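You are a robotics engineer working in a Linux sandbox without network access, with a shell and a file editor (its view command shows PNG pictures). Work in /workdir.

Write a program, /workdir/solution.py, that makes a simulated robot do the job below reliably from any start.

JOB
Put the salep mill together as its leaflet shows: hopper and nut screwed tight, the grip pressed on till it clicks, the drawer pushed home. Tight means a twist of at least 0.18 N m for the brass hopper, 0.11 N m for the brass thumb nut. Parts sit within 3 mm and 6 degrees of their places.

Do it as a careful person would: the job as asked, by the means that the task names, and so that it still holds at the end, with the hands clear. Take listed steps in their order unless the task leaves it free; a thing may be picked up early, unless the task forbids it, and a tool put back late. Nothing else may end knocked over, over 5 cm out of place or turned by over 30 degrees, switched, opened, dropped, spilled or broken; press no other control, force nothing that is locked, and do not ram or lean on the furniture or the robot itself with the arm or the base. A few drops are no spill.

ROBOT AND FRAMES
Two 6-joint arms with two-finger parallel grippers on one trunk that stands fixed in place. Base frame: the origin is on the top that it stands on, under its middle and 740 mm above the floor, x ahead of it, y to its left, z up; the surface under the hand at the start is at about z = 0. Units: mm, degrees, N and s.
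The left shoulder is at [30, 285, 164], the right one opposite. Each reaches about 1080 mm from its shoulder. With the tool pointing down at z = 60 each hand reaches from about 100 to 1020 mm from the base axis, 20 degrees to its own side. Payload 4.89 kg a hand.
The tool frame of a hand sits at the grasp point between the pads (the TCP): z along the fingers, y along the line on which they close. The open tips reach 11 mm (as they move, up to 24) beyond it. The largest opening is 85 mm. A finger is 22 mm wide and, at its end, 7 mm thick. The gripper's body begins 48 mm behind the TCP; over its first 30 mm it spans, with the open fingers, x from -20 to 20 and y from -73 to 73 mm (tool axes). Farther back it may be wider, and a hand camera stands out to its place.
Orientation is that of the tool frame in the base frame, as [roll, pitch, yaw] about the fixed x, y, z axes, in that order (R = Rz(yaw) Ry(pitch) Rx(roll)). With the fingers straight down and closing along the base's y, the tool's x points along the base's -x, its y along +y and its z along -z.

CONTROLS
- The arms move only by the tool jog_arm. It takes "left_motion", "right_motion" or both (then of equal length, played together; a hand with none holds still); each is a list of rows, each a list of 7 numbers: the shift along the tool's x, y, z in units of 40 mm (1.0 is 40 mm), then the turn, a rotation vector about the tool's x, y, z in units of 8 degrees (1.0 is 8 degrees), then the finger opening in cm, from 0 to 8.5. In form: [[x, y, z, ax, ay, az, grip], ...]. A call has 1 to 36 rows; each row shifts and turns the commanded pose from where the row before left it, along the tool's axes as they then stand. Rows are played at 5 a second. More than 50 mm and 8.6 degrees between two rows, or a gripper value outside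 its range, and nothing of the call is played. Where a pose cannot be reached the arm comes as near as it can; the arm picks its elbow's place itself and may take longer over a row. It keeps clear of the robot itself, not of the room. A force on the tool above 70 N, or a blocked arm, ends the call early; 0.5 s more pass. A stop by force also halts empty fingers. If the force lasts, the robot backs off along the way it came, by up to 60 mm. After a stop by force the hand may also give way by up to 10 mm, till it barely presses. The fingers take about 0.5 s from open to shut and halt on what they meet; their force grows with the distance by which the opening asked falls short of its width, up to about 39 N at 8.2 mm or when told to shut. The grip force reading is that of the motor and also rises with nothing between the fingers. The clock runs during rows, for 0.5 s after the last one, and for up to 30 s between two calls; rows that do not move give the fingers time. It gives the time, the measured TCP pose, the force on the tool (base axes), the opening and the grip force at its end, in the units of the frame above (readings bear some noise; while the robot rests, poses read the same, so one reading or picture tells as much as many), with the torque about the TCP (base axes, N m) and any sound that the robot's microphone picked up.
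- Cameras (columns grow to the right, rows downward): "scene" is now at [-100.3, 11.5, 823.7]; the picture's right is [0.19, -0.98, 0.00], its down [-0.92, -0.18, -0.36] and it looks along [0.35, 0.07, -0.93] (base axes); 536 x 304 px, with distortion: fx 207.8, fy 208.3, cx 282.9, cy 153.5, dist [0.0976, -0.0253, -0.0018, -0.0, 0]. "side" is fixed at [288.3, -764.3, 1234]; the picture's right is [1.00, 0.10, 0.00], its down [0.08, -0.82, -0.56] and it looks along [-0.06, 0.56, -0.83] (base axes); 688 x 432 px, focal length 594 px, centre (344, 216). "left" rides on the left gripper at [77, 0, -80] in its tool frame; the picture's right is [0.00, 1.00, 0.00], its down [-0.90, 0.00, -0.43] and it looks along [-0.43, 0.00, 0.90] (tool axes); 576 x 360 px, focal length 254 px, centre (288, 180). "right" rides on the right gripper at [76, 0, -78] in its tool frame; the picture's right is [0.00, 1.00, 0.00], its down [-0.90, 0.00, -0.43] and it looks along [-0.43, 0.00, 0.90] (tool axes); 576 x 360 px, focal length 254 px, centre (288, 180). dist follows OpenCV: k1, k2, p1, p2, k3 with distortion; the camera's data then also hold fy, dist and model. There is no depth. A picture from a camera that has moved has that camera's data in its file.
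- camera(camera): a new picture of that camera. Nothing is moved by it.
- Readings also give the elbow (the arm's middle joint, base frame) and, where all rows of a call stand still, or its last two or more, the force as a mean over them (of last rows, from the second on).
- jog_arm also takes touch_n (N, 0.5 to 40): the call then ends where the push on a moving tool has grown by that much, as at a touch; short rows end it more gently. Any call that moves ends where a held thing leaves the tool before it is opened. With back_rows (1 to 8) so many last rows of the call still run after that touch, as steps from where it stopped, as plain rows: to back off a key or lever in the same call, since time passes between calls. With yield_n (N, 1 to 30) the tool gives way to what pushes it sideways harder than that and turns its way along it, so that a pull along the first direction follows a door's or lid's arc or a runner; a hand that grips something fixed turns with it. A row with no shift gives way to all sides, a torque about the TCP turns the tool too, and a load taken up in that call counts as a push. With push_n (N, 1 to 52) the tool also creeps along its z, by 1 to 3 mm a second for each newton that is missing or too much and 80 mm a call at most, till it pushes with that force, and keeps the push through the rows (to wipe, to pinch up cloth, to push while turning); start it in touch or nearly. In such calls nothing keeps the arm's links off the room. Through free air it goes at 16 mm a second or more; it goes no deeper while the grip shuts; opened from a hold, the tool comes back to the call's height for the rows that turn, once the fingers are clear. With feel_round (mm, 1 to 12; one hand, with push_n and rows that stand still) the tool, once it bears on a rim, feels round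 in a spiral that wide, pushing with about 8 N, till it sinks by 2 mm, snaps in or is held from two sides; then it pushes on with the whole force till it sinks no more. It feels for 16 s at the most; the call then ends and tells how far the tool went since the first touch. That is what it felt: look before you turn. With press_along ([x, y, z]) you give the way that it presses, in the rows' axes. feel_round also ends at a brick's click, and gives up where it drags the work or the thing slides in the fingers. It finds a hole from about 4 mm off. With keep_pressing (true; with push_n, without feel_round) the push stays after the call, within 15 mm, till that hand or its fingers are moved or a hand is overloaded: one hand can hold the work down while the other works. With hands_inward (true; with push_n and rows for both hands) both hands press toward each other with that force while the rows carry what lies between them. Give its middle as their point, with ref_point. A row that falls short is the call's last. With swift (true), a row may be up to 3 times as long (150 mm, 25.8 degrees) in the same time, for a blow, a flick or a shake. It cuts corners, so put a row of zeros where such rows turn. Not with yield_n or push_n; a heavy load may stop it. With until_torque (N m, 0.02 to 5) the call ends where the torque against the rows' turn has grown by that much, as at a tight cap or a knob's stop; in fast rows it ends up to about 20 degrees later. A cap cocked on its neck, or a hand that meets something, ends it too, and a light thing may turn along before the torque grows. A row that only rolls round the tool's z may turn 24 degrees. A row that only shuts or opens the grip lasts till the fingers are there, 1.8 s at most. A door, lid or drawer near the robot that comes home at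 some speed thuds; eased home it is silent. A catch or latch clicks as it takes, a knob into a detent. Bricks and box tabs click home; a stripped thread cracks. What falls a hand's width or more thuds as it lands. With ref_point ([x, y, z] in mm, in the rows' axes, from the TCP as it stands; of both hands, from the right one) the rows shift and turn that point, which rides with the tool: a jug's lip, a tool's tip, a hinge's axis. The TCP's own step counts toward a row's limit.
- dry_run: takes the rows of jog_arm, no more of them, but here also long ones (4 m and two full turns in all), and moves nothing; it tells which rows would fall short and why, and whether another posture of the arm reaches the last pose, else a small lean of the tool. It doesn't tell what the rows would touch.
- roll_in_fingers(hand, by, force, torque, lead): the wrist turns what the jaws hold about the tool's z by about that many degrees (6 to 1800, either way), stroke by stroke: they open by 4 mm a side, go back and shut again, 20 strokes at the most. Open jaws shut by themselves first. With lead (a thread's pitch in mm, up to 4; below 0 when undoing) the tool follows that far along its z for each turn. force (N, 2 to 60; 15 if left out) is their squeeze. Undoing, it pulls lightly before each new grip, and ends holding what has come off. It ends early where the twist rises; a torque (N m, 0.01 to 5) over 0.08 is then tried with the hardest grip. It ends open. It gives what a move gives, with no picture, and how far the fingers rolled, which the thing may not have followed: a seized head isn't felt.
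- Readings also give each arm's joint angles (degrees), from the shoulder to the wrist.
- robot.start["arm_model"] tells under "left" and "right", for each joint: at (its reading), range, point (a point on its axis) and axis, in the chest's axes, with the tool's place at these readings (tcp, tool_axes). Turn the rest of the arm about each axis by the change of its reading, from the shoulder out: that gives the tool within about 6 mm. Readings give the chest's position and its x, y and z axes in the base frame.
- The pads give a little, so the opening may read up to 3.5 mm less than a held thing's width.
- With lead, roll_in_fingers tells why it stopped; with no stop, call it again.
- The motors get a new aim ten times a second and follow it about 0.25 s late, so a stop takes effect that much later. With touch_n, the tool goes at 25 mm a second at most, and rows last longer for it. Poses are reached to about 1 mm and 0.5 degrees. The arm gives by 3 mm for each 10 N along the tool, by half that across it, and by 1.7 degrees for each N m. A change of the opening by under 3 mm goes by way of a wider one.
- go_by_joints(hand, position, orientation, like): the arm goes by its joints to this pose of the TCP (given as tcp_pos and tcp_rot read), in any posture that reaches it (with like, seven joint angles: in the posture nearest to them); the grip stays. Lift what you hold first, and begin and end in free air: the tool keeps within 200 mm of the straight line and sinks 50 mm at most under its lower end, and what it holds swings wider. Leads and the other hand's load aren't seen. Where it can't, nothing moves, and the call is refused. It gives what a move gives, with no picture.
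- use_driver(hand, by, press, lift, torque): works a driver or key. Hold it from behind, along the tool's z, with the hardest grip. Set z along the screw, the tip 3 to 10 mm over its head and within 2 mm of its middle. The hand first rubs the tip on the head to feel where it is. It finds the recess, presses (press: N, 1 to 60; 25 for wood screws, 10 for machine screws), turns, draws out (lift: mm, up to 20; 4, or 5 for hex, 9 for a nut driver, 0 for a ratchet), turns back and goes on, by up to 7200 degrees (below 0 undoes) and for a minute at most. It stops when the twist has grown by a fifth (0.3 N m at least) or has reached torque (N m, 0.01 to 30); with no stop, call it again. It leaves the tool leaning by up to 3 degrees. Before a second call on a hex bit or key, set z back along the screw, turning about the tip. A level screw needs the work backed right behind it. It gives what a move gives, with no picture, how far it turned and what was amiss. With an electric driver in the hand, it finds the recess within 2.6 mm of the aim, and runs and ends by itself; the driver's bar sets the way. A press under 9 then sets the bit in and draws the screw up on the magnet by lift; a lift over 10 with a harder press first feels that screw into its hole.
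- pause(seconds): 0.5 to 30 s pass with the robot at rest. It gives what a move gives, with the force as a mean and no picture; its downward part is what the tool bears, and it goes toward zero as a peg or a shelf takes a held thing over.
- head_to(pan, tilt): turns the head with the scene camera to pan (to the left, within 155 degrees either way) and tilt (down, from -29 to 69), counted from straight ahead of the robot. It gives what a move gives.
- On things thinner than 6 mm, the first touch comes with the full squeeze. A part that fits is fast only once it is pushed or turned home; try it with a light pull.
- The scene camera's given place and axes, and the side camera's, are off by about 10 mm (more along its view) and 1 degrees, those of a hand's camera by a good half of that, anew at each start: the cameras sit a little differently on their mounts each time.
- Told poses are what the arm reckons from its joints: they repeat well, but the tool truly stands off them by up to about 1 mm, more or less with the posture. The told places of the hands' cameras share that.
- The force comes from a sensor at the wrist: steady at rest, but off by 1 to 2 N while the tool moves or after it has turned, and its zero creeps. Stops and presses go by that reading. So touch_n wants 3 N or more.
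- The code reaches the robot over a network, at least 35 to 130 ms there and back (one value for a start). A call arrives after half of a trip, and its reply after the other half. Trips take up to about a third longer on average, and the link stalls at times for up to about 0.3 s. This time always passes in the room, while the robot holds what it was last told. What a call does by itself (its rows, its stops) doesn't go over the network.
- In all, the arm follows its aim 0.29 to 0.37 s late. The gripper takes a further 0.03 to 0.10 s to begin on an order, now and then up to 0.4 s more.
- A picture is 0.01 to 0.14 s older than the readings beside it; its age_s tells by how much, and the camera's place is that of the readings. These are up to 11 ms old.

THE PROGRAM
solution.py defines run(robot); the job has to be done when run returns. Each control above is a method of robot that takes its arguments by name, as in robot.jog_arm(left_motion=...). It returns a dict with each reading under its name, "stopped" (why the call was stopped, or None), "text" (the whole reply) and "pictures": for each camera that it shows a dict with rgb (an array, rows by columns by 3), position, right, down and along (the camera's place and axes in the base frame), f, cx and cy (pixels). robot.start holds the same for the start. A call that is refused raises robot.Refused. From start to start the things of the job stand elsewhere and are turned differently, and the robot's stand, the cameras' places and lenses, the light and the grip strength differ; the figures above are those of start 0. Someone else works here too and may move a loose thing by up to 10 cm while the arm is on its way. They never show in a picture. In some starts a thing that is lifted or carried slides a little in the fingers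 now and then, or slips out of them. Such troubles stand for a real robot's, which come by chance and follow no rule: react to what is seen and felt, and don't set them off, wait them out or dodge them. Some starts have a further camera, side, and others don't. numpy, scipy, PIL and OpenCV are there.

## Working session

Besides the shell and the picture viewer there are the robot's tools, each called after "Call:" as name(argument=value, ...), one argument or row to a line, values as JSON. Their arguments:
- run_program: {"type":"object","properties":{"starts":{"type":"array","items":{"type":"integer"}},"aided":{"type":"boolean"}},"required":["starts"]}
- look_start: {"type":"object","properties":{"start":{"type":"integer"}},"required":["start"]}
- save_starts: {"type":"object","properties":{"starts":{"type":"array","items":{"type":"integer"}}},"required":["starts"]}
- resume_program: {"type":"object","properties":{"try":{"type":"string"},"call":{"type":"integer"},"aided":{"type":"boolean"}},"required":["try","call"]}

Start 0 reads:
time_s: 0.0
left_tcp_pos: [531.2, 179.3, 358.3]
left_tcp_rot: [-180.0, 0.0, 180.0]
left_ft_force: [0.0, 0.0, 0.0]
left_wrist_torque: [0.0, 0.0, 0.0]
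left_opening: 85.1
left_finger_force: 0.0
left_joint angles: [12.3, 2.7, 0.0, 85.6, 88.3, 90.0, 12.4]
left_elbow: [77.9, 409.2, 588.9]
right_tcp_pos: [546.8, -347.8, 358.5]
right_tcp_rot: [-180.0, 0.0, 180.0]
right_ft_force: [0.0, 0.0, 0.0]
right_wrist_torque: [0.0, 0.0, 0.0]
right_opening: 85.1
right_finger_force: 0.0
right_joint angles: [-7.4, -2.4, 0.0, 90.7, 88.2, 90.0, -7.3]
right_elbow: [43.1, -411.0, 589.0]
chest position: [-0.0, 0.0, 164.0]
chest axes: [[1.0, 0.0, 0.0], [0.0, 1.0, 0.0], [0.0, 0.0, 1.0]]
head pan, tilt: [10.9, 69.1]
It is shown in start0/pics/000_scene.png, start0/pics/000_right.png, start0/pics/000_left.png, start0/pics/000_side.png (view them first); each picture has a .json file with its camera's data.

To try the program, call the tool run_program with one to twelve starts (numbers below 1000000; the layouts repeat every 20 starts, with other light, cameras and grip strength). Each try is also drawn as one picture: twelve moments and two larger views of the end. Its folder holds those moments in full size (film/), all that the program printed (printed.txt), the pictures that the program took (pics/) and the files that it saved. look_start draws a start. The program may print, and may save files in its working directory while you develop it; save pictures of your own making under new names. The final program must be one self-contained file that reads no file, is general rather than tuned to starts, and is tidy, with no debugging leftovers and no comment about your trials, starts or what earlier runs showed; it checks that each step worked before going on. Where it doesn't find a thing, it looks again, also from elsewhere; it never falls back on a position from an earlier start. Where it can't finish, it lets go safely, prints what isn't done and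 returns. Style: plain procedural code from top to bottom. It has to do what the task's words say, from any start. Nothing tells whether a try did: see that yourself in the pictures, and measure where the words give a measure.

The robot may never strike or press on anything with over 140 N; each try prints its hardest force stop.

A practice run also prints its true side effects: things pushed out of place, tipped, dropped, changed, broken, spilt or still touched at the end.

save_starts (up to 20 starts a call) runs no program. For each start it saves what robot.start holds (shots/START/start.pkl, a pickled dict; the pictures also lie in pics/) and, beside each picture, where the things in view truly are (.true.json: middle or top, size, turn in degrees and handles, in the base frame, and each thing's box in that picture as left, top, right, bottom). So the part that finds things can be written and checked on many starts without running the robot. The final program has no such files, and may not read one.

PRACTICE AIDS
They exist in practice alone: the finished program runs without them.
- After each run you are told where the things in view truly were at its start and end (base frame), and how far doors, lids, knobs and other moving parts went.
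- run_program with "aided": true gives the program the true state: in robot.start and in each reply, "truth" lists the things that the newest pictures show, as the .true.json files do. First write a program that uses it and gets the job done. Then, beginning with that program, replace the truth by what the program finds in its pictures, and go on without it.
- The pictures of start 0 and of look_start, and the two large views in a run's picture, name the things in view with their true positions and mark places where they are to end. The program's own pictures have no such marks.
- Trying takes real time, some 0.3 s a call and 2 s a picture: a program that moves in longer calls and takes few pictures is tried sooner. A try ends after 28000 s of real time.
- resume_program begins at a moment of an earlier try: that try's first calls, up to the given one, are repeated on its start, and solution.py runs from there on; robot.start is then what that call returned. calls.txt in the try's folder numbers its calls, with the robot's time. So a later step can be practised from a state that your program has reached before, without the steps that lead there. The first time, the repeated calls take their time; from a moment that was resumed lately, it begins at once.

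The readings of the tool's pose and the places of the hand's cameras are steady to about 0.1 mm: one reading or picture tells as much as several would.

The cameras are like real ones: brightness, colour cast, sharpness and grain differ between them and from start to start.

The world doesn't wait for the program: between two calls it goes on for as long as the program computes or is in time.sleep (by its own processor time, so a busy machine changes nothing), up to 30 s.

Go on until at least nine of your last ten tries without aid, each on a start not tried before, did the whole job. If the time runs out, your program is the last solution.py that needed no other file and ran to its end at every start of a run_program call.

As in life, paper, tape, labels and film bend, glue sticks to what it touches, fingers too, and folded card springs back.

```bash
cd /workdir && ls -laR . | head -50 && cat start0/pics/*.json; nproc; free -g
```

```text
.:
total 16
drwxr-xr-x  4 agent agent 4096 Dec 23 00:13 .
drwxr-xr-x 22 root  root  4096 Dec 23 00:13 ..
drwxr-xr-x  2 agent agent 4096 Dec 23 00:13 pics
drwxr-xr-x  3 agent agent 4096 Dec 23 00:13 start0

./pics:
total 8
drwxr-xr-x 2 agent agent 4096 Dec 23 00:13 .
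drwxr-xr-x 4 agent agent 4096 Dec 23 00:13 ..

./start0:
total 12
drwxr-xr-x 3 agent agent 4096 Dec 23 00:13 .
drwxr-xr-x 4 agent agent 4096 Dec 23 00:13 ..
drwxr-xr-x 2 agent agent 4096 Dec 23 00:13 pics

./start0/pics:
total 1160
drwxr-xr-x 2 agent agent   4096 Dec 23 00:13 .
drwxr-xr-x 3 agent agent   4096 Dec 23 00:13 ..
-rw-r--r-- 1 agent agent    194 Jan  1  1970 000_left.json
-rw-r--r-- 1 agent agent 265976 Jan  1  1970 000_left.png
-rw-r--r-- 1 agent agent    193 Jan  1  1970 000_right.json
-rw-r--r-- 1 agent agent 285644 Jan  1  1970 000_right.png
-rw-r--r-- 1 agent agent    271 Jan  1  1970 000_scene.json
-rw-r--r-- 1 agent agent 235642 Jan  1  1970 000_scene.png
-rw-r--r-- 1 agent agent    196 Jan  1  1970 000_side.json
-rw-r--r-- 1 agent agent 368837 Jan  1  1970 000_side.png
{"position": [453.7, 180.6, 437.7], "right": [-0.0005, 1.0, -0.0007], "down": [0.9027, 0.0007, 0.4304], "along": [0.4304, -0.0004, -0.9027], "f": 253.5, "cx": 288.0, "cy": 180.0, "age_s": 0.047}{"position": [470.9, -348.2, 435.8], "right": [0.0001, 1.0, 0.0002], "down": [0.9026, -0.0002, 0.4304], "along": [0.4304, 0.0002, -0.9026], "f": 253.5, "cx": 288.0, "cy": 180.0, "age_s": 0.029}{"position": [-100.3, 11.5, 823.7], "right": [0.1887, -0.982, 0.0], "down": [-0.9177, -0.1763, -0.3559], "along": [0.3495, 0.0672, -0.9345], "f": 207.8, "cx": 282.9, "cy": 153.5, "fy": 208.3, "dist": [0.0976, -0.0253, -0.0018, -0.0, 0], "model": "radial", "age_s": 0.051}{"position": [288.3, -764.3, 1234.0], "right": [0.9951, 0.0989, 0.0], "down": [0.0819, -0.8245, -0.5598], "along": [-0.0553, 0.5571, -0.8286], "f": 593.5, "cx": 344.0, "cy": 216.0, "age_s": 0.036}2
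               total        used        free      shared  buff/cache   available
Mem:               3           0           3           0           0           3
Swap:              0           0           0
```

View /workdir/start0/pics/000_scene.png

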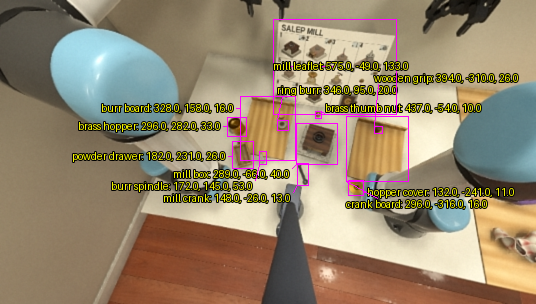

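View /workdir/start0/pics/000_right.png

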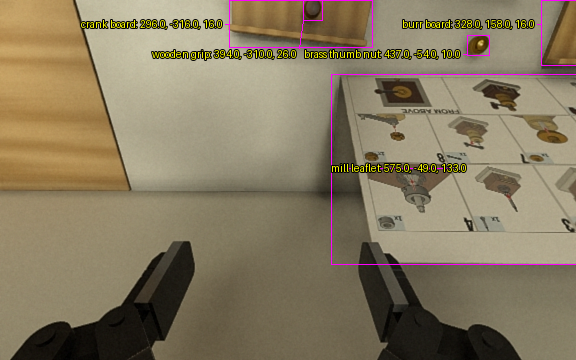

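View /workdir/start0/pics/000_left.png

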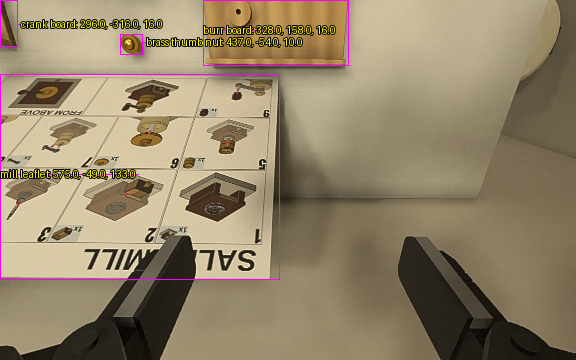

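View /workdir/start0/pics/000_side.png

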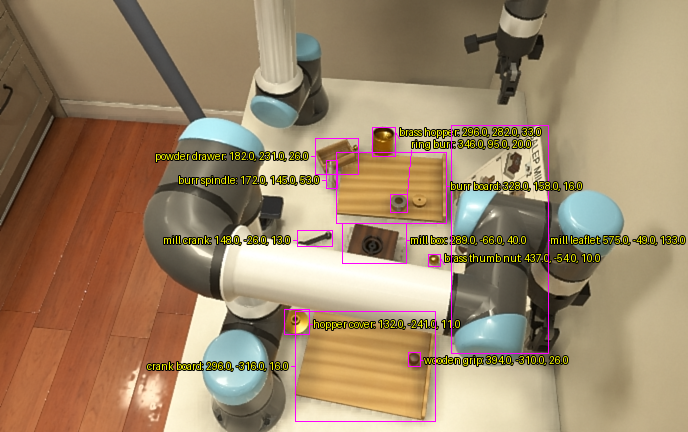

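Call:
save_starts(
  starts=[0,1,2,3,4,5,6,7,8,9,10,11,12,13,14,15,16,17,18,19],
)

```text
shots/0: start.pkl, pics/000_scene.true.json, pics/000_right.true.json, pics/000_left.true.json, pics/000_side.true.json
shots/1: start.pkl, pics/000_scene.true.json, pics/000_right.true.json, pics/000_left.true.json, pics/000_side.true.json
shots/2: start.pkl, pics/000_scene.true.json, pics/000_right.true.json, pics/000_left.true.json, pics/000_side.true.json
shots/3: start.pkl, pics/000_scene.true.json, pics/000_right.true.json, pics/000_left.true.json, pics/000_side.true.json
shots/4: start.pkl, pics/000_scene.true.json, pics/000_right.true.json, pics/000_left.true.json, pics/000_side.true.json
shots/5: start.pkl, pics/000_scene.true.json, pics/000_right.true.json, pics/000_left.true.json, pics/000_side.true.json
shots/6: start.pkl, pics/000_scene.true.json, pics/000_right.true.json, pics/000_left.true.json, pics/000_side.true.json
shots/7: start.pkl, pics/000_scene.true.json, pics/000_right.true.json, pics/000_left.true.json, pics/000_side.true.json
shots/8: start.pkl, pics/000_scene.true.json, pics/000_right.true.json, pics/000_left.true.json, pics/000_side.true.json
shots/9: start.pkl, pics/000_scene.true.json, pics/000_right.true.json, pics/000_left.true.json, pics/000_side.true.json
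shots/10: start.pkl, pics/000_scene.true.json, pics/000_right.true.json, pics/000_left.true.json, pics/000_side.true.json
shots/11: start.pkl, pics/000_scene.true.json, pics/000_right.true.json, pics/000_left.true.json, pics/000_side.true.json
shots/12: start.pkl, pics/000_scene.true.json, pics/000_right.true.json, pics/000_left.true.json, pics/000_side.true.json
shots/13: start.pkl, pics/000_scene.true.json, pics/000_right.true.json, pics/000_left.true.json, pics/000_side.true.json
shots/14: start.pkl, pics/000_scene.true.json, pics/000_right.true.json, pics/000_left.true.json, pics/000_side.true.json
shots/15: start.pkl, pics/000_scene.true.json, pics/000_right.true.json, pics/000_left.true.json, pics/000_side.true.json
shots/16: start.pkl, pics/000_scene.true.json, pics/000_right.true.json, pics/000_left.true.json, pics/000_side.true.json
shots/17: start.pkl, pics/000_scene.true.json, pics/000_right.true.json, pics/000_left.true.json, pics/000_side.true.json
shots/18: start.pkl, pics/000_scene.true.json, pics/000_right.true.json, pics/000_left.true.json, pics/000_side.true.json
shots/19: start.pkl, pics/000_scene.true.json, pics/000_right.true.json, pics/000_left.true.json, pics/000_side.true.json
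```

```bash
cd /workdir && ls shots/0 shots/0/pics; cat shots/0/pics/000_scene.true.json; python3 -c "
import pickle
d=pickle.load(open('shots/0/start.pkl','rb'))
for k,v in d.items():
    if k=='pictures':
        for c,p in v.items(): print(c,{a:(b if a!='rgb' else b.shape) for a,b in p.items()})
    else: print(k,':',v)
"; python3 -c "import cv2,scipy,numpy,sys;print(cv2.__version__,scipy.__version__,numpy.__version__,sys.version)"; pip list 2>/dev/null
```

```text
shots/0:
pics
start.pkl

shots/0/pics:
000_left.json
000_left.png
000_left.true.json
000_right.json
000_right.png
000_right.true.json
000_scene.json
000_scene.png
000_scene.true.json
000_side.json
000_side.png
000_side.true.json
{"time_s": 0.0, "things": [{"name": "mill box", "centre": [289.0, -66.0, 40.0], "size": [140.0, 140.0, 80.0], "yaw": -98.0, "tilt": 0, "foot_top_z": [0.0, 80.0], "box": [296, 123, 337, 164]}, {"name": "powder drawer", "centre": [182.0, 231.0, 26.0], "size": [58.0, 108.0, 34.0], "yaw": 117.0, "tilt": 8, "foot_top_z": [0.0, 51.0], "box": [232, 141, 253, 168]}, {"name": "burr spindle", "centre": [172.0, 145.0, 53.0], "size": [29.0, 29.0, 106.0], "yaw": -95.0, "tilt": 0, "foot_top_z": [0.0, 106.0], "box": [259, 151, 266, 164]}, {"name": "ring burr", "centre": [346.0, 95.0, 20.0], "size": [48.0, 39.0, 20.0], "yaw": -86.0, "tilt": 0, "foot_top_z": [10.0, 30.0], "box": [277, 120, 288, 130]}, {"name": "hopper cover", "centre": [132.0, -241.0, 11.0], "size": [56.0, 56.0, 22.0], "yaw": 105.0, "tilt": 0, "foot_top_z": [0.0, 22.0], "box": [348, 180, 363, 195]}, {"name": "mill crank", "centre": [148.0, -26.0, 13.0], "size": [91.0, 22.0, 25.0], "yaw": 29.0, "tilt": 0, "foot_top_z": [0.0, 25.0], "box": [297, 163, 308, 185]}, {"name": "brass hopper", "centre": [296.0, 282.0, 33.0], "size": [56.0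, 56.0, 55.0], "yaw": 73.0, "tilt": 12, "foot_top_z": [-1.0, 67.0], "box": [227, 117, 246, 136]}, {"name": "brass thumb nut", "centre": [437.0, -54.0, 10.0], "size": [25.0, 25.0, 20.0], "yaw": -148.0, "tilt": 0, "foot_top_z": [0.0, 21.0], "box": [315, 111, 321, 118]}, {"name": "wooden grip", "centre": [394.0, -310.0, 26.0], "size": [24.0, 24.0, 32.0], "yaw": -18.0, "tilt": 0, "foot_top_z": [10.0, 43.0], "box": [374, 126, 382, 133]}, {"name": "mill leaflet", "centre": [575.0, -49.0, 133.0], "size": [420.0, 193.0, 265.0], "yaw": -90.0, "tilt": 0, "foot_top_z": [0.0, 265.0], "box": [273, 19, 396, 114]}, {"name": "burr board", "centre": [328.0, 158.0, 16.0], "size": [200.0, 270.0, 32.0], "yaw": -90.0, "tilt": 0, "foot_top_z": [0.0, 32.0], "box": [240, 96, 295, 160]}, {"name": "crank board", "centre": [296.0, -316.0, 16.0], "size": [200.0, 270.0, 32.0], "yaw": -96.0, "tilt": 0, "foot_top_z": [0.0, 32.0], "box": [346, 116, 408, 181]}]}stopped : None
text : time_s: 0.0
left_tcp_pos: [531.2, 179.3, 358.3]
left_tcp_rot: [-180.0, 0.0, 180.0]
left_ft_force: [0.0, 0.0, 0.0]
left_wrist_torque: [0.0, 0.0, 0.0]
left_opening: 85.1
left_finger_force: 0.0
left_joint angles: [12.3, 2.7, 0.0, 85.6, 88.3, 90.0, 12.4]
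left_elbow: [77.9, 409.2, 588.9]
right_tcp_pos: [546.8, -347.8, 358.5]
right_tcp_rot: [-180.0, 0.0, 180.0]
right_ft_force: [0.0, 0.0, 0.0]
right_wrist_torque: [0.0, 0.0, 0.0]
right_opening: 85.1
right_finger_force: 0.0
right_joint angles: [-7.4, -2.4, 0.0, 90.7, 88.2, 90.0, -7.3]
right_elbow: [43.1, -411.0, 589.0]
chest position: [-0.0, 0.0, 164.0]
chest axes: [[1.0, 0.0, 0.0], [0.0, 1.0, 0.0], [0.0, 0.0, 1.0]]
head pan, tilt: [10.9, 69.1]
time_s : 0.0
left_tcp_pos : [531.2, 179.3, 358.3]
left_tcp_rot : [-180.0, 0.0, 180.0]
left_ft_force : [0.0, 0.0, 0.0]
left_wrist_torque : [0.0, 0.0, 0.0]
left_opening : 85.1
left_finger_force : 0.0
left_joint angles : [12.3, 2.7, 0.0, 85.6, 88.3, 90.0, 12.4]
left_elbow : [77.9, 409.2, 588.9]
right_tcp_pos : [546.8, -347.8, 358.5]
right_tcp_rot : [-180.0, 0.0, 180.0]
right_ft_force : [0.0, 0.0, 0.0]
right_wrist_torque : [0.0, 0.0, 0.0]
right_opening : 85.1
right_finger_force : 0.0
right_joint angles : [-7.4, -2.4, 0.0, 90.7, 88.2, 90.0, -7.3]
right_elbow : [43.1, -411.0, 589.0]
chest position : [-0.0, 0.0, 164.0]
chest axes : [[1.0, 0.0, 0.0], [0.0, 1.0, 0.0], [0.0, 0.0, 1.0]]
head pan, tilt : [10.9, 69.1]
scene {'position': array([-100.3,   11.5,  823.7]), 'right': array([ 0.1887, -0.982 ,  0.    ]), 'down': array([-0.9177, -0.1763, -0.3559]), 'along': array([ 0.3495,  0.0672, -0.9345]), 'f': 207.8, 'cx': 282.9, 'cy': 153.5, 'fy': 208.3, 'dist': array([ 0.0976, -0.0253, -0.0018, -0.    ,  0.    ]), 'model': 'radial', 'age_s': 0.051, 'rgb': (304, 536, 3)}
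right {'position': array([ 470.9, -348.2,  435.8]), 'right': array([1.e-04, 1.e+00, 2.e-04]), 'down': array([ 9.026e-01, -2.000e-04,  4.304e-01]), 'along': array([ 4.304e-01,  2.000e-04, -9.026e-01]), 'f': 253.5, 'cx': 288.0, 'cy': 180.0, 'age_s': 0.029, 'rgb': (360, 576, 3)}
left {'position': array([453.7, 180.6, 437.7]), 'right': array([-5.e-04,  1.e+00, -7.e-04]), 'down': array([9.027e-01, 7.000e-04, 4.304e-01]), 'along': array([ 4.304e-01, -4.000e-04, -9.027e-01]), 'f': 253.5, 'cx': 288.0, 'cy': 180.0, 'age_s': 0.047, 'rgb': (360, 576, 3)}
side {'position': array([ 288.3, -764.3, 1234. ]), 'right': array([0.9951, 0.0989, 0.    ]), 'down': array([ 0.0819, -0.8245, -0.5598]), 'along': array([-0.0553,  0.5571, -0.8286]), 'f': 593.5, 'cx': 344.0, 'cy': 216.0, 'age_s': 0.036, 'rgb': (432, 688, 3)}
arm_model : {'left': {'at': [12.34, 2.72, 0.0, 85.58, 88.29, 89.95, 12.36], 'range': [[-170.0, 170.0], [-95.0, 112.0], [0.0, 0.0], [2.0, 164.0], [-66.0, 273.0], [-170.0, 170.0], [-175.0, 175.0]], 'point': [[60.0, 420.0, 0.0], [30.5, 285.2, 0.0], [30.5, 285.2, 0.0], [78.2, 408.8, 424.6], [461.0, 325.1, 436.2], [433.9, 201.0, 436.2], [531.5, 179.6, 336.1]], 'axis': [[0.0, 0.0, -1.0], [0.2138, 0.9769, 0.0], [0.0, 0.0, 0.0], [0.2138, 0.9769, 0.0], [-0.2138, -0.9769, 0.0], [0.9769, -0.2138, -0.0002], [0.0004, 0.0008, 1.0]], 'slides': [False, False, False, False, False, False, False], 'tcp': [531.4, 179.4, 194.1], 'tool_axes': [[-1.0, -0.0002, 0.0004], [-0.0002, 1.0, -0.0008], [-0.0004, -0.0008, -1.0]]}, 'right': {'at': [-7.37, -2.45, 0.0, 90.71, 88.24, 89.98, -7.34], 'range': [[-170.0, 170.0], [-95.0, 112.0], [0.0, 0.0], [2.0, 164.0], [-66.0, 273.0], [-170.0, 170.0], [-175.0, 175.0]], 'point': [[60.0, -420.0, 0.0], [77.7, -283.1, 0.0], [77.7, -283.1, 0.0], [42.9, -410.7, 424.6], [431.5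, -461.0, 436.5], [447.8, -335.0, 436.5], [546.9, -347.8, 336.5]], 'axis': [[0.0, 0.0, 1.0], [0.1283, 0.9917, 0.0], [0.0, 0.0, 0.0], [0.1283, 0.9917, 0.0], [-0.1283, -0.9917, 0.0], [-0.9917, 0.1283, 0.0005], [-0.0005, 0.0004, -1.0]], 'slides': [False, False, False, False, False, False, False], 'tcp': [546.8, -347.8, 194.4], 'tool_axes': [[-1.0, 0.0004, 0.0005], [0.0004, 1.0, 0.0004], [-0.0005, 0.0004, -1.0]]}}
4.12.0 1.16.1 2.3.5 3.13.15 (main, Aug  5 2026, 12:25:43) [GCC 15.3.0]
```

```bash
cd /workdir && mkdir -p tmp && cat > tmp/sum.py <<'E'
import json,pickle,numpy as np
from PIL import Image
for s in range(20):
    d=pickle.load(open(f'shots/{s}/start.pkl','rb'))
    T={}
    for c in d['pictures']:
        for t in json.load(open(f'shots/{s}/pics/000_{c}.true.json'))['things']: T[t['name']]=t
    print('==',s,d['left_tcp_pos'],d['right_tcp_pos'],d['head pan, tilt'],d['chest position'],list(d['pictures']),[ (p['rgb'].shape,p['f']) for p in d['pictures'].values()])
    for n,t in T.items(): print('   ',n,t['centre'],t['size'],t['yaw'],t['tilt'],t['foot_top_z'],{k:v for k,v in t.items() if k not in('name','centre','size','yaw','tilt','foot_top_z','box')} or '')
for c,cols in(('side',3),('scene',3)):
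  for h in range(2):
    ims=[pickle.load(open(f'shots/{s}/start.pkl','rb'))['pictures'][c]['rgb'] for s in range(h*10,h*10+10)]
    H=max(i.shape[0] for i in ims);W=max(i.shape[1] for i in ims)
    o=np.zeros((H*4,W*3,3),np.uint8)
    for k,i in enumerate(ims): o[k//3*H:k//3*H+i.shape[0],k%3*W:k%3*W+i.shape[1]]=i
    Image.fromarray(o).save(f'tmp/{c}{h}.png')
E
python3 tmp/sum.py
```

```text
== 0 [531.2, 179.3, 358.3] [546.8, -347.8, 358.5] [10.9, 69.1] [-0.0, 0.0, 164.0] ['scene', 'right', 'left', 'side'] [((304, 536, 3), 207.8), ((360, 576, 3), 253.5), ((360, 576, 3), 253.5), ((432, 688, 3), 593.5)]
    mill box [289.0, -66.0, 40.0] [140.0, 140.0, 80.0] -98.0 0 [0.0, 80.0] 
    powder drawer [182.0, 231.0, 26.0] [58.0, 108.0, 34.0] 117.0 8 [0.0, 51.0] 
    burr spindle [172.0, 145.0, 53.0] [29.0, 29.0, 106.0] -95.0 0 [0.0, 106.0] 
    ring burr [346.0, 95.0, 20.0] [48.0, 39.0, 20.0] -86.0 0 [10.0, 30.0] 
    hopper cover [132.0, -241.0, 11.0] [56.0, 56.0, 22.0] 105.0 0 [0.0, 22.0] 
    mill crank [148.0, -26.0, 13.0] [91.0, 22.0, 25.0] 29.0 0 [0.0, 25.0] 
    brass hopper [296.0, 282.0, 33.0] [56.0, 56.0, 55.0] 73.0 12 [-1.0, 67.0] 
    brass thumb nut [437.0, -54.0, 10.0] [25.0, 25.0, 20.0] -148.0 0 [0.0, 21.0] 
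    wooden grip [394.0, -310.0, 26.0] [24.0, 24.0, 32.0] -18.0 0 [10.0, 43.0] 
    mill leaflet [575.0, -49.0, 133.0] [420.0, 193.0, 265.0] -90.0 0 [0.0, 265.0] 
    burr board [328.0, 158.0, 16.0] [200.0, 270.0, 32.0] -90.0 0 [0.0, 32.0] 
    crank board [296.0, -316.0, 16.0] [200.0, 270.0, 32.0] -96.0 0 [0.0, 32.0] Traceback (most recent call last):
  File "/workdir/tmp/sum.py", line 8, in <module>
    print('==',s,d['left_tcp_pos'],d['right_tcp_pos'],d['head pan, tilt'],d['chest position'],list(d['pictures']),[ (p['rgb'].shape,p['f']) for p in d['pictures'].values()])
                                                      ~^^^^^^^^^^^^^^^^^^
KeyError: 'head pan, tilt'
```

View /workdir/tmp/side0.png

```text
The path /workdir/tmp/side0.png does not exist. Please provide a valid path.
```

View /workdir/tmp/scene1.png

```text
The path /workdir/tmp/scene1.png does not exist. Please provide a valid path.
```

```bash
cd /workdir && sed -i "s/d\['head pan, tilt'\]/d.get('head pan, tilt')/; s/\['pictures'\]\[c\]\['rgb'\]/['pictures'].get(c,{'rgb':np.zeros((10,10,3),np.uint8)})['rgb']/" tmp/sum.py && python3 tmp/sum.py | sed 's/\.0\b//g'
```

```text
== 0 [531.2, 179.3, 358.3] [546.8, -347.8, 358.5] [10.9, 69.1] [-0, 0, 164] ['scene', 'right', 'left', 'side'] [((304, 536, 3), 207.8), ((360, 576, 3), 253.5), ((360, 576, 3), 253.5), ((432, 688, 3), 593.5)]
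    mill box [289, -66, 40] [140, 140, 80] -98 0 [0, 80] 
    powder drawer [182, 231, 26] [58, 108, 34] 117 8 [0, 51] 
    burr spindle [172, 145, 53] [29, 29, 106] -95 0 [0, 106] 
    ring burr [346, 95, 20] [48, 39, 20] -86 0 [10, 30] 
    hopper cover [132, -241, 11] [56, 56, 22] 105 0 [0, 22] 
    mill crank [148, -26, 13] [91, 22, 25] 29 0 [0, 25] 
    brass hopper [296, 282, 33] [56, 56, 55] 73 12 [-1, 67] 
    brass thumb nut [437, -54, 10] [25, 25, 20] -148 0 [0, 21] 
    wooden grip [394, -310, 26] [24, 24, 32] -18 0 [10, 43] 
    mill leaflet [575, -49, 133] [420, 193, 265] -90 0 [0, 265] 
    burr board [328, 158, 16] [200, 270, 32] -90 0 [0, 32] 
    crank board [296, -316, 16] [200, 270, 32] -96 0 [0, 32] 
== 1 [667.8, 379.6, 269.5] [542.8, -140.2, 344.9] None [-0, -0, 164.1] ['scene', 'right', 'left', 'side'] [((304, 536, 3), 413.3), ((360, 576, 3), 253.5), ((360, 576, 3), 253.5), ((432, 688, 3), 470.4)]
    mill box [412, 94, 40] [140, 140, 80] 88 0 [0, 80] 
    powder drawer [457, 487, 22] [58, 108, 34] 179 8 [-2, 46] 
    burr spindle [219, 186, 53] [29, 29, 106] 146 0 [0, 106] 
    ring burr [475, 349, 20] [48, 39, 20] 127 0 [10, 30] 
    hopper cover [443, -107, 21] [56, 56, 22] 14 0 [10, 32] 
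    mill crank [445, -275, 13] [91, 22, 25] -176 0 [0, 25] 
    brass hopper [270, 305, 38] [56, 56, 55] 133 0 [10, 65] 
    brass thumb nut [387, -188, 20] [25, 25, 20] 23 0 [10, 31] 
    wooden grip [367, -252, 16] [24, 24, 32] -117 0 [0, 33] 
    mill leaflet [623, 87, 133] [420, 193, 265] -90 0 [0, 265] 
    crank board [378, -122, 16] [200, 270, 32] -90 0 [0, 32] 
    burr board [372, 343, 16] [200, 270, 32] -88 0 [0, 32] 
== 2 [578.2, 384.4, 354] [464.8, -97.6, 360.3] None [-0, 0.2, 164.1] ['scene', 'right', 'left', 'side'] [((304, 536, 3), 274.7), ((360, 576, 3), 253.5), ((360, 576, 3), 253.5), ((432, 688, 3), 593.5)]
    mill box [229, -7, 40] [140, 140, 80] -32 0 [0, 80] 
    powder drawer [339, 303, 27] [58, 108, 34] 66 0 [10, 44] 
    burr spindle [224, 248, 53] [29, 29, 106] 66 0 [0, 106] 
    ring burr [538, 270, 10] [48, 39, 20] 103 0 [0, 20] 
    hopper cover [417, -158, 21] [56, 56, 22] 145 0 [10, 32] 
    mill crank [386, -56, 13] [91, 22, 25] -112 0 [0, 25] 
    brass hopper [298, 188, 38] [56, 56, 55] 47 0 [10, 65] 
    brass thumb nut [222, -214, 10] [25, 25, 20] -6 0 [0, 21] 
    wooden grip [363, 64, 16] [24, 24, 32] -174 0 [0, 33] 
    mill leaflet [628, -20, 133] [420, 193, 265] -91 0 [0, 265] 
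    crank board [370, -226, 16] [200, 270, 32] -88 0 [0, 32] 
    burr board [376, 210, 16] [200, 270, 32] -91 0 [0, 32] 
== 3 [522.6, 570, 282.4] [559.3, -50.5, 344.2] None [0, -0, 163.9] ['scene', 'right', 'left', 'side'] [((304, 536, 3), 412.7), ((360, 576, 3), 253.5), ((360, 576, 3), 253.5), ((432, 688, 3), 474.8)]
    mill box [260, 28, 40] [140, 140, 80] -176 0 [0, 80] 
    powder drawer [167, 264, 27] [58, 108, 34] 48 0 [10, 44] 
    burr spindle [197, 367, 63] [29, 29, 106] -36 0 [10, 116] 
    ring burr [415, 94, 10] [48, 39, 20] 34 0 [0, 20] 
    hopper cover [394, -94, 21] [56, 56, 22] -105 0 [10, 32] 
    mill crank [235, -84, 23] [91, 22, 25] 174 0 [10, 35] 
    brass hopper [346, 428, 28] [56, 56, 55] -109 0 [0, 55] 
    brass thumb nut [315, -296, 10] [25, 25, 20] -148 0 [0, 21] 
    wooden grip [412, -8, 16] [24, 24, 32] 119 0 [0, 33] 
    mill leaflet [578, 50, 133] [420, 193, 265] -92 0 [0, 265] 
    crank board [328, -172, 16] [200, 270, 32] -90 0 [0, 32] 
    burr board [299, 301, 16] [200, 270, 32] -100 0 [0, 32] 
== 4 [540.8, 149.4, 352] [496.8, -261.8, 332.4] None [-0.1, -0.1, 164.1] ['scene', 'right', 'left', 'side'] [((304, 536, 3), 413.3), ((360, 576, 3), 253.5), ((360, 576, 3), 253.5), ((432, 688, 3), 572.4)]
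    mill box [178, -4, 40] [140, 140, 80] 110 0 [0, 80] 
    powder drawer [192, 330, 28] [58, 108, 34] 2 11 [0, 55] 
    burr spindle [283, 147, 63] [29, 29, 106] 1 0 [10, 116] 
    ring burr [170, 202, 20] [48, 39, 20] 25 0 [10, 30] 
    hopper cover [123, -155, 16] [56, 56, 22] 65 14 [-3, 36] 
    mill crank [245, -140, 23] [91, 22, 25] -155 0 [10, 35] 
    brass hopper [362, 21, 28] [56, 56, 55] 170 0 [0, 55] 
    wooden grip [374, -164, 26] [24, 24, 32] -88 0 [10, 43] 
    mill leaflet [533, -45, 133] [420, 193, 265] -91 0 [0, 265] 
    crank board [278, -222, 16] [200, 270, 32] -90 0 [0, 32] 
== 5 [520.2, 365, 316.4] [552.7, -97.3, 324.8] None [-0.2, 0.1, 163.9] ['scene', 'right', 'left', 'side'] [((304, 536, 3), 379.8), ((360, 576, 3), 253.5), ((360, 576, 3), 253.5), ((432, 688, 3), 593.5)]
    mill box [314, 93, 40] [140, 140, 80] -91 0 [0, 80] 
    powder drawer [381, 389, 27] [58, 108, 34] 130 0 [10, 44] 
    burr spindle [201, 257, 53] [29, 29, 106] 6 0 [0, 106] 
    ring burr [398, 224, 20] [48, 39, 20] -116 0 [10, 30] 
    hopper cover [379, -69, 21] [56, 56, 22] 61 0 [10, 32] 
    mill crank [232, -112, 19] [91, 22, 25] 57 8 [0, 37] 
    brass hopper [196, 163, 28] [56, 56, 55] -92 0 [0, 55] 
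    brass thumb nut [535, -157, 10] [25, 25, 20] -11 0 [0, 21] 
    wooden grip [355, -211, 26] [24, 24, 32] 55 0 [10, 43] 
    mill leaflet [620, 93, 133] [420, 193, 265] -90 0 [0, 265] 
    burr board [342, 323, 16] [200, 270, 32] -90 0 [0, 32] 
    crank board [378, -122, 16] [200, 270, 32] -90 0 [0, 32] 
== 6 [512, 229.6, 281.6] [611.5, -336.6, 318.8] None [0, 0.1, 164] ['scene', 'right', 'left', 'side'] [((304, 536, 3), 413.3), ((360, 576, 3), 253.5), ((360, 576, 3), 253.5), ((432, 688, 3), 593.5)]
    mill box [245, 46, 40] [140, 140, 80] -93 0 [0, 80] 
    powder drawer [221, 226, 27] [58, 108, 34] -40 0 [10, 44] 
    burr spindle [323, 262, 63] [29, 29, 106] 86 0 [10, 116] 
    ring burr [174, 368, 17] [48, 39, 20] 109 24 [-3, 38] 
    hopper cover [388, -184, 21] [56, 56, 22] 1 0 [10, 32] 
    mill crank [268, -119, 23] [91, 22, 25] -128 0 [10, 35] 
    brass hopper [412, 51, 28] [56, 56, 55] 150 0 [0, 55] 
    brass thumb nut [351, -93, 10] [25, 25, 20] 153 0 [0, 21] 
    wooden grip [243, -254, 26] [24, 24, 32] -169 0 [10, 43] 
    mill leaflet [572, 35, 133] [420, 193, 265] -91 0 [0, 265] 
    burr board [298, 265, 16] [200, 270, 32] -92 0 [0, 32] 
== 7 [551.8, 398.5, 369.4] [554.7, -81.7, 292.2] None [0, -0.1, 164.1] ['scene', 'right', 'left', 'side'] [((304, 536, 3), 344.9), ((360, 576, 3), 253.5), ((360, 576, 3), 253.5), ((432, 688, 3), 593.5)]
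    mill box [338, 99, 40] [140, 140, 80] -87 0 [0, 80] 
    powder drawer [281, 367, 27] [58, 108, 34] 57 0 [10, 44] 
    burr spindle [477, 171, 53] [29, 29, 106] -159 0 [0, 106] 
    ring burr [406, 350, 20] [48, 39, 20] -175 0 [10, 30] 
    hopper cover [200, 107, 11] [56, 56, 22] 177 0 [0, 22] 
    mill crank [268, -170, 23] [91, 22, 25] -26 0 [10, 35] 
    brass hopper [285, 243, 38] [56, 56, 55] -112 0 [10, 65] 
    brass thumb nut [280, -78, 20] [25, 25, 20] -170 0 [10, 31] 
    wooden grip [344, -133, 26] [24, 24, 32] -138 0 [10, 43] 
    mill leaflet [633, 54, 133] [420, 193, 265] -91 0 [0, 265] 
    crank board [341, -144, 16] [200, 270, 32] -77 0 [0, 32] 
    burr board [378, 308, 16] [200, 270, 32] -90 0 [0, 32] 
== 8 [641.2, 354.7, 312.3] [644.5, -183.3, 278.3] None [0, 0.3, 164] ['scene', 'right', 'left', 'side'] [((304, 536, 3), 413.3), ((360, 576, 3), 253.5), ((360, 576, 3), 253.5), ((432, 688, 3), 518.6)]
    mill box [317, 52, 40] [140, 140, 80] -76 0 [0, 80] 
    powder drawer [202, 231, 22] [58, 108, 34] -67 7 [-2, 46] 
    burr spindle [427, 312, 63] [29, 29, 106] 68 0 [10, 116] 
    ring burr [352, 295, 20] [48, 39, 20] 175 0 [10, 30] 
    hopper cover [531, -282, 11] [56, 56, 22] -55 0 [0, 22] 
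    mill crank [273, -191, 23] [91, 22, 25] 18 0 [10, 35] 
    brass hopper [370, 220, 38] [56, 56, 55] -105 0 [10, 65] 
    brass thumb nut [474, 3, 10] [25, 25, 20] -154 0 [0, 21] 
    wooden grip [411, -288, 26] [24, 24, 32] 168 0 [10, 43] 
    mill leaflet [625, 26, 133] [420, 193, 265] -89 0 [0, 265] 
    crank board [364, -218, 16] [200, 270, 32] -93 0 [0, 32] 
    burr board [378, 258, 16] [200, 270, 32] -90 0 [0, 32] 
== 9 [539.4, 153.2, 339.6] [531.4, -300.5, 296.1] None [-0.1, -0, 163.9] ['scene', 'right', 'left', 'side'] [((304, 536, 3), 413.3), ((360, 576, 3), 253.5), ((360, 576, 3), 253.5), ((432, 688, 3), 456.6)]
    mill box [230, 10, 40] [140, 140, 80] 9 0 [0, 80] 
    powder drawer [364, 321, 25] [58, 108, 34] -178 13 [-4, 53] 
    burr spindle [398, 215, 63] [29, 29, 106] 68 0 [10, 116] 
    ring burr [280, 335, 10] [48, 39, 20] 175 0 [0, 20] 
    hopper cover [376, -136, 21] [56, 56, 22] -121 0 [10, 32] 
    mill crank [270, -255, 23] [91, 22, 25] 44 0 [10, 35] 
    brass hopper [387, 4, 28] [56, 56, 55] 62 0 [0, 55] 
    brass thumb nut [477, 13, 10] [25, 25, 20] -85 0 [0, 21] 
    wooden grip [448, -306, 16] [24, 24, 32] 116 0 [0, 33] 
    mill leaflet [625, -19, 133] [420, 193, 265] -89 0 [0, 265] 
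    crank board [361, -195, 16] [200, 270, 32] -89 0 [0, 32] 
    burr board [378, 208, 16] [200, 270, 32] -90 0 [0, 32] 
== 10 [577.3, 471.4, 262.6] [537.3, -160.9, 349.4] None [0.2, -0, 164.2] ['scene', 'right', 'left', 'side'] [((304, 536, 3), 413.3), ((360, 576, 3), 253.5), ((360, 576, 3), 253.5), ((432, 688, 3), 497.1)]
    mill box [338, 55, 40] [140, 140, 80] -90 0 [0, 80] 
    powder drawer [233, 359, 27] [58, 108, 34] 165 0 [10, 44] 
    burr spindle [357, 420, 53] [29, 29, 106] -114 0 [0, 106] 
    ring burr [466, 80, 10] [48, 39, 20] 179 0 [0, 20] 
    hopper cover [394, -100, 21] [56, 56, 22] 8 0 [10, 32] 
    mill crank [211, 52, 13] [91, 22, 25] 42 0 [0, 25] 
    brass hopper [310, 248, 38] [56, 56, 55] 34 0 [10, 65] 
    brass thumb nut [421, -281, 20] [25, 25, 20] 161 0 [10, 31] 
    wooden grip [328, -282, 26] [24, 24, 32] -160 0 [10, 43] 
    mill leaflet [630, 16, 133] [420, 193, 265] -90 0 [0, 265] 
    burr board [349, 293, 16] [200, 270, 32] -73 0 [0, 32] 
    crank board [343, -186, 16] [200, 270, 32] -94 0 [0, 32] 
== 11 [522.9, 376.6, 271.6] [544, -136.3, 349.5] None [0.1, 0, 163.9] ['scene', 'right', 'left', 'side'] [((304, 536, 3), 342.9), ((360, 576, 3), 253.5), ((360, 576, 3), 253.5), ((432, 688, 3), 430.9)]
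    mill box [288, 43, 40] [140, 140, 80] -90 0 [0, 80] 
    powder drawer [198, 408, 27] [58, 108, 34] 153 0 [10, 44] 
    burr spindle [400, 224, 63] [29, 29, 106] -37 0 [10, 116] 
    ring burr [404, 51, 10] [48, 39, 20] 54 0 [0, 20] 
    hopper cover [263, -154, 21] [56, 56, 22] 8 0 [10, 32] 
    mill crank [154, -14, 13] [91, 22, 25] -154 0 [0, 25] 
    brass hopper [120, 223, 28] [56, 56, 55] 114 0 [0, 55] 
    brass thumb nut [189, -252, 20] [25, 25, 20] -101 0 [10, 31] 
    wooden grip [175, -171, 26] [24, 24, 32] 99 0 [10, 43] 
    mill leaflet [580, 23, 133] [420, 193, 265] -92 0 [0, 265] 
    burr board [306, 287, 16] [200, 270, 32] -100 0 [0, 32] 
    crank board [297, -218, 16] [200, 270, 32] -85 0 [0, 32] 
== 12 [517.4, 217.1, 329.7] [539.8, -152.7, 353] None [0.1, 0.1, 164] ['scene', 'right', 'left', 'side'] [((304, 536, 3), 267.6), ((360, 576, 3), 253.5), ((360, 576, 3), 253.5), ((432, 688, 3), 593.5)]
    mill box [291, 2, 40] [140, 140, 80] -89 0 [0, 80] 
    powder drawer [142, 83, 17] [58, 108, 34] 24 0 [0, 34] 
    burr spindle [109, 212, 10] [29, 29, 106] -110 97 [-14, 33] 
    ring burr [317, 277, 20] [48, 39, 20] 111 0 [10, 30] 
    hopper cover [351, -227, 21] [56, 56, 22] 0 0 [10, 32] 
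    mill crank [183, -268, 19] [91, 22, 25] -113 8 [0, 37] 
    brass hopper [303, 145, 38] [56, 56, 55] 6 0 [10, 65] 
    brass thumb nut [295, -181, 20] [25, 25, 20] 165 0 [10, 31] 
    wooden grip [429, -26, 16] [24, 24, 32] 112 0 [0, 33] 
    mill leaflet [582, 41, 133] [420, 193, 265] -90 0 [0, 265] 
    burr board [318, 205, 16] [200, 270, 32] -91 0 [0, 32] 
    crank board [328, -222, 16] [200, 270, 32] -90 0 [0, 32] 
== 13 [547, 124.1, 301.8] [592.9, -397.3, 277.2] None [0, -0, 163.9] ['scene', 'right', 'left', 'side'] [((304, 536, 3), 293.8), ((360, 576, 3), 253.5), ((360, 576, 3), 253.5), ((432, 688, 3), 593.5)]
    mill box [164, -10, 40] [140, 140, 80] 84 0 [0, 80] 
    powder drawer [107, 168, 22] [58, 108, 34] -108 7 [-2, 47] 
    burr spindle [338, 213, 63] [29, 29, 106] 158 0 [10, 116] 
    ring burr [372, 280, 20] [48, 39, 20] -143 0 [10, 30] 
    hopper cover [360, -292, 21] [56, 56, 22] 6 0 [10, 32] 
    mill crank [232, -129, 23] [91, 22, 25] 172 0 [10, 35] 
    brass hopper [370, 59, 28] [56, 56, 55] -11 0 [0, 55] 
    brass thumb nut [220, -289, 20] [25, 25, 20] -82 0 [10, 31] 
    wooden grip [43, -213, 12] [24, 24, 32] 90 90 [-5, 29] 
    mill leaflet [520, -7, 133] [420, 193, 265] -90 0 [0, 265] 
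    burr board [278, 208, 16] [200, 270, 32] -90 0 [0, 32] 
== 14 [525.4, 197.5, 268.1] [589.7, -269.3, 334.8] None [-0.1, -0.1, 164.1] ['scene', 'right', 'left', 'side'] [((304, 536, 3), 384.1), ((360, 576, 3), 253.5), ((360, 576, 3), 253.5), ((432, 688, 3), 394.2)]
    mill box [345, 47, 40] [140, 140, 80] -76 0 [0, 80] 
    powder drawer [304, 381, 24] [58, 108, 34] -60 8 [0, 48] 
    burr spindle [239, 217, 63] [29, 29, 106] 109 0 [10, 116] 
    ring burr [152, 181, 10] [48, 39, 20] -54 0 [0, 20] 
    hopper cover [268, -127, 21] [56, 56, 22] 17 0 [10, 32] 
    mill crank [155, -22, 13] [91, 22, 25] 174 0 [0, 25] 
    brass hopper [149, 73, 28] [56, 56, 55] -101 0 [0, 55] 
    brass thumb nut [315, -285, 20] [25, 25, 20] -28 0 [10, 31] 
    wooden grip [428, -283, 16] [24, 24, 32] 155 0 [0, 33] 
    mill leaflet [580, -5, 133] [420, 193, 265] -91 0 [0, 265] 
    burr board [328, 258, 16] [200, 270, 32] -90 0 [0, 32] 
    crank board [284, -195, 16] [200, 270, 32] -96 0 [0, 32] 
== 15 [560.4, 440.8, 284.4] [548.7, -115.8, 297.7] [3.2, 61.5] [0.1, 0, 163.9] ['scene', 'right', 'left', 'side'] [((304, 536, 3), 228), ((360, 576, 3), 253.5), ((360, 576, 3), 253.5), ((432, 688, 3), 400.9)]
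    mill box [223, 1, 40] [140, 140, 80] -81 0 [0, 80] 
    powder drawer [371, 339, 22] [58, 108, 34] 177 8 [-3, 47] 
    burr spindle [280, 336, 53] [29, 29, 106] 27 0 [0, 106] 
    ring burr [337, 182, 20] [48, 39, 20] 85 0 [10, 30] 
    hopper cover [229, -162, 21] [56, 56, 22] 179 0 [10, 32] 
    mill crank [132, -180, 13] [91, 22, 25] 27 0 [0, 25] 
    brass hopper [168, 139, 33] [56, 56, 55] -140 13 [-2, 69] 
    brass thumb nut [269, -309, 20] [25, 25, 20] -117 0 [10, 31] 
    wooden grip [366, 57, 16] [24, 24, 32] -99 0 [0, 33] 
    mill leaflet [570, -7, 133] [420, 193, 265] -90 0 [0, 265] 
    crank board [313, -249, 16] [200, 270, 32] -90 0 [0, 32] 
    burr board [325, 206, 16] [200, 270, 32] -89 0 [0, 32] 
== 16 [543.2, 323.8, 322.2] [556.8, -70.3, 286.4] None [0, -0, 164] ['scene', 'right', 'left', 'side'] [((304, 536, 3), 385.5), ((360, 576, 3), 253.5), ((360, 576, 3), 253.5), ((432, 688, 3), 593.5)]
    mill box [245, 42, 40] [140, 140, 80] 10 0 [0, 80] 
    powder drawer [199, 294, 27] [58, 108, 34] -129 0 [10, 44] 
    burr spindle [400, 412, 53] [29, 29, 106] -90 0 [0, 106] 
    ring burr [417, 323, 20] [48, 39, 20] 164 0 [10, 30] 
    hopper cover [419, -91, 21] [56, 56, 22] 37 0 [10, 32] 
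    mill crank [484, 14, 13] [91, 22, 25] 93 0 [0, 25] 
    brass hopper [434, 179, 34] [56, 56, 55] 136 17 [-3, 72] 
    brass thumb nut [439, -168, 20] [25, 25, 20] -119 0 [10, 31] 
    wooden grip [163, -145, 12] [24, 24, 32] -78 90 [-5, 29] 
    mill leaflet [625, 38, 133] [420, 193, 265] -89 0 [0, 265] 
    crank board [378, -172, 16] [200, 270, 32] -90 0 [0, 32] 
    burr board [331, 270, 16] [200, 270, 32] -76 0 [0, 32] 
== 17 [603, 248, 345.2] [626.7, -268.4, 303.7] None [0, -0, 164.1] ['scene', 'right', 'left', 'side'] [((304, 536, 3), 413.3), ((360, 576, 3), 253.5), ((360, 576, 3), 253.5), ((432, 688, 3), 593.5)]
    mill box [305, -9, 40] [140, 140, 80] -132 0 [0, 80] 
    powder drawer [446, 220, 27] [58, 108, 34] 23 0 [10, 44] 
    burr spindle [486, 338, 53] [29, 29, 106] -169 0 [0, 106] 
    ring burr [546, 247, 10] [48, 39, 20] 97 0 [0, 20] 
    hopper cover [401, -170, 21] [56, 56, 22] -172 0 [10, 32] 
    mill crank [495, -334, 13] [91, 22, 25] -173 0 [0, 25] 
    brass hopper [246, 143, 38] [56, 56, 55] -28 0 [10, 65] 
    brass thumb nut [255, -256, 20] [25, 25, 20] -108 0 [10, 31] 
    wooden grip [392, -276, 26] [24, 24, 32] -54 0 [10, 43] 
    mill leaflet [620, -7, 133] [420, 193, 265] -90 0 [0, 265] 
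    crank board [378, -222, 16] [200, 270, 32] -90 0 [0, 32] 
    burr board [378, 208, 16] [200, 270, 32] -90 0 [0, 32] 
== 18 [647, 394.7, 316.6] [465.6, -93.7, 364.4] None [0, 0.1, 164] ['scene', 'right', 'left', 'side'] [((304, 536, 3), 413.3), ((360, 576, 3), 253.5), ((360, 576, 3), 253.5), ((432, 688, 3), 593.5)]
    mill box [338, 86, 40] [140, 140, 80] -89 0 [0, 80] 
    powder drawer [253, 341, 27] [58, 108, 34] 142 0 [10, 44] 
    burr spindle [195, 50, 53] [29, 29, 106] -133 0 [0, 106] 
    ring burr [382, 335, 20] [48, 39, 20] -175 0 [10, 30] 
    hopper cover [469, 88, 11] [56, 56, 22] 93 0 [0, 22] 
    mill crank [252, -112, 23] [91, 22, 25] 114 0 [10, 35] 
    brass hopper [358, 211, 38] [56, 56, 55] 163 0 [10, 65] 
    brass thumb nut [424, -260, 10] [25, 25, 20] 103 0 [0, 21] 
    wooden grip [484, -263, 16] [24, 24, 32] 128 0 [0, 33] 
    mill leaflet [620, 93, 133] [420, 193, 265] -90 0 [0, 265] 
    crank board [349, -111, 16] [200, 270, 32] -89 0 [0, 32] 
    burr board [362, 306, 16] [200, 270, 32] -96 0 [0, 32] 
== 19 [532.7, 175.7, 365.6] [587.9, -284.1, 335.5] None [-0, 0, 163.9] ['scene', 'right', 'left', 'side'] [((304, 536, 3), 340.4), ((360, 576, 3), 253.5), ((360, 576, 3), 253.5), ((432, 688, 3), 593.5)]
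    mill box [284, -18, 40] [140, 140, 80] -16 0 [0, 80] 
    powder drawer [247, 163, 27] [58, 108, 34] -180 0 [10, 44] 
    burr spindle [424, 10, 53] [29, 29, 106] -1 0 [0, 106] 
    ring burr [469, 321, 16] [48, 39, 20] -23 20 [-3, 35] 
    hopper cover [199, -231, 11] [56, 56, 22] -3 0 [0, 22] 
    mill crank [484, -366, 13] [91, 22, 25] -63 0 [0, 25] 
    brass hopper [325, 352, 28] [56, 56, 55] 132 0 [0, 55] 
    brass thumb nut [468, -86, 10] [25, 25, 20] 20 0 [0, 21] 
    wooden grip [424, -277, 26] [24, 24, 32] 101 0 [10, 43] 
    mill leaflet [620, -7, 133] [420, 193, 265] -90 0 [0, 265] 
    burr board [378, 208, 16] [200, 270, 32] -90 0 [0, 32] 
    crank board [378, -222, 16] [200, 270, 32] -90 0 [0, 32] 
```

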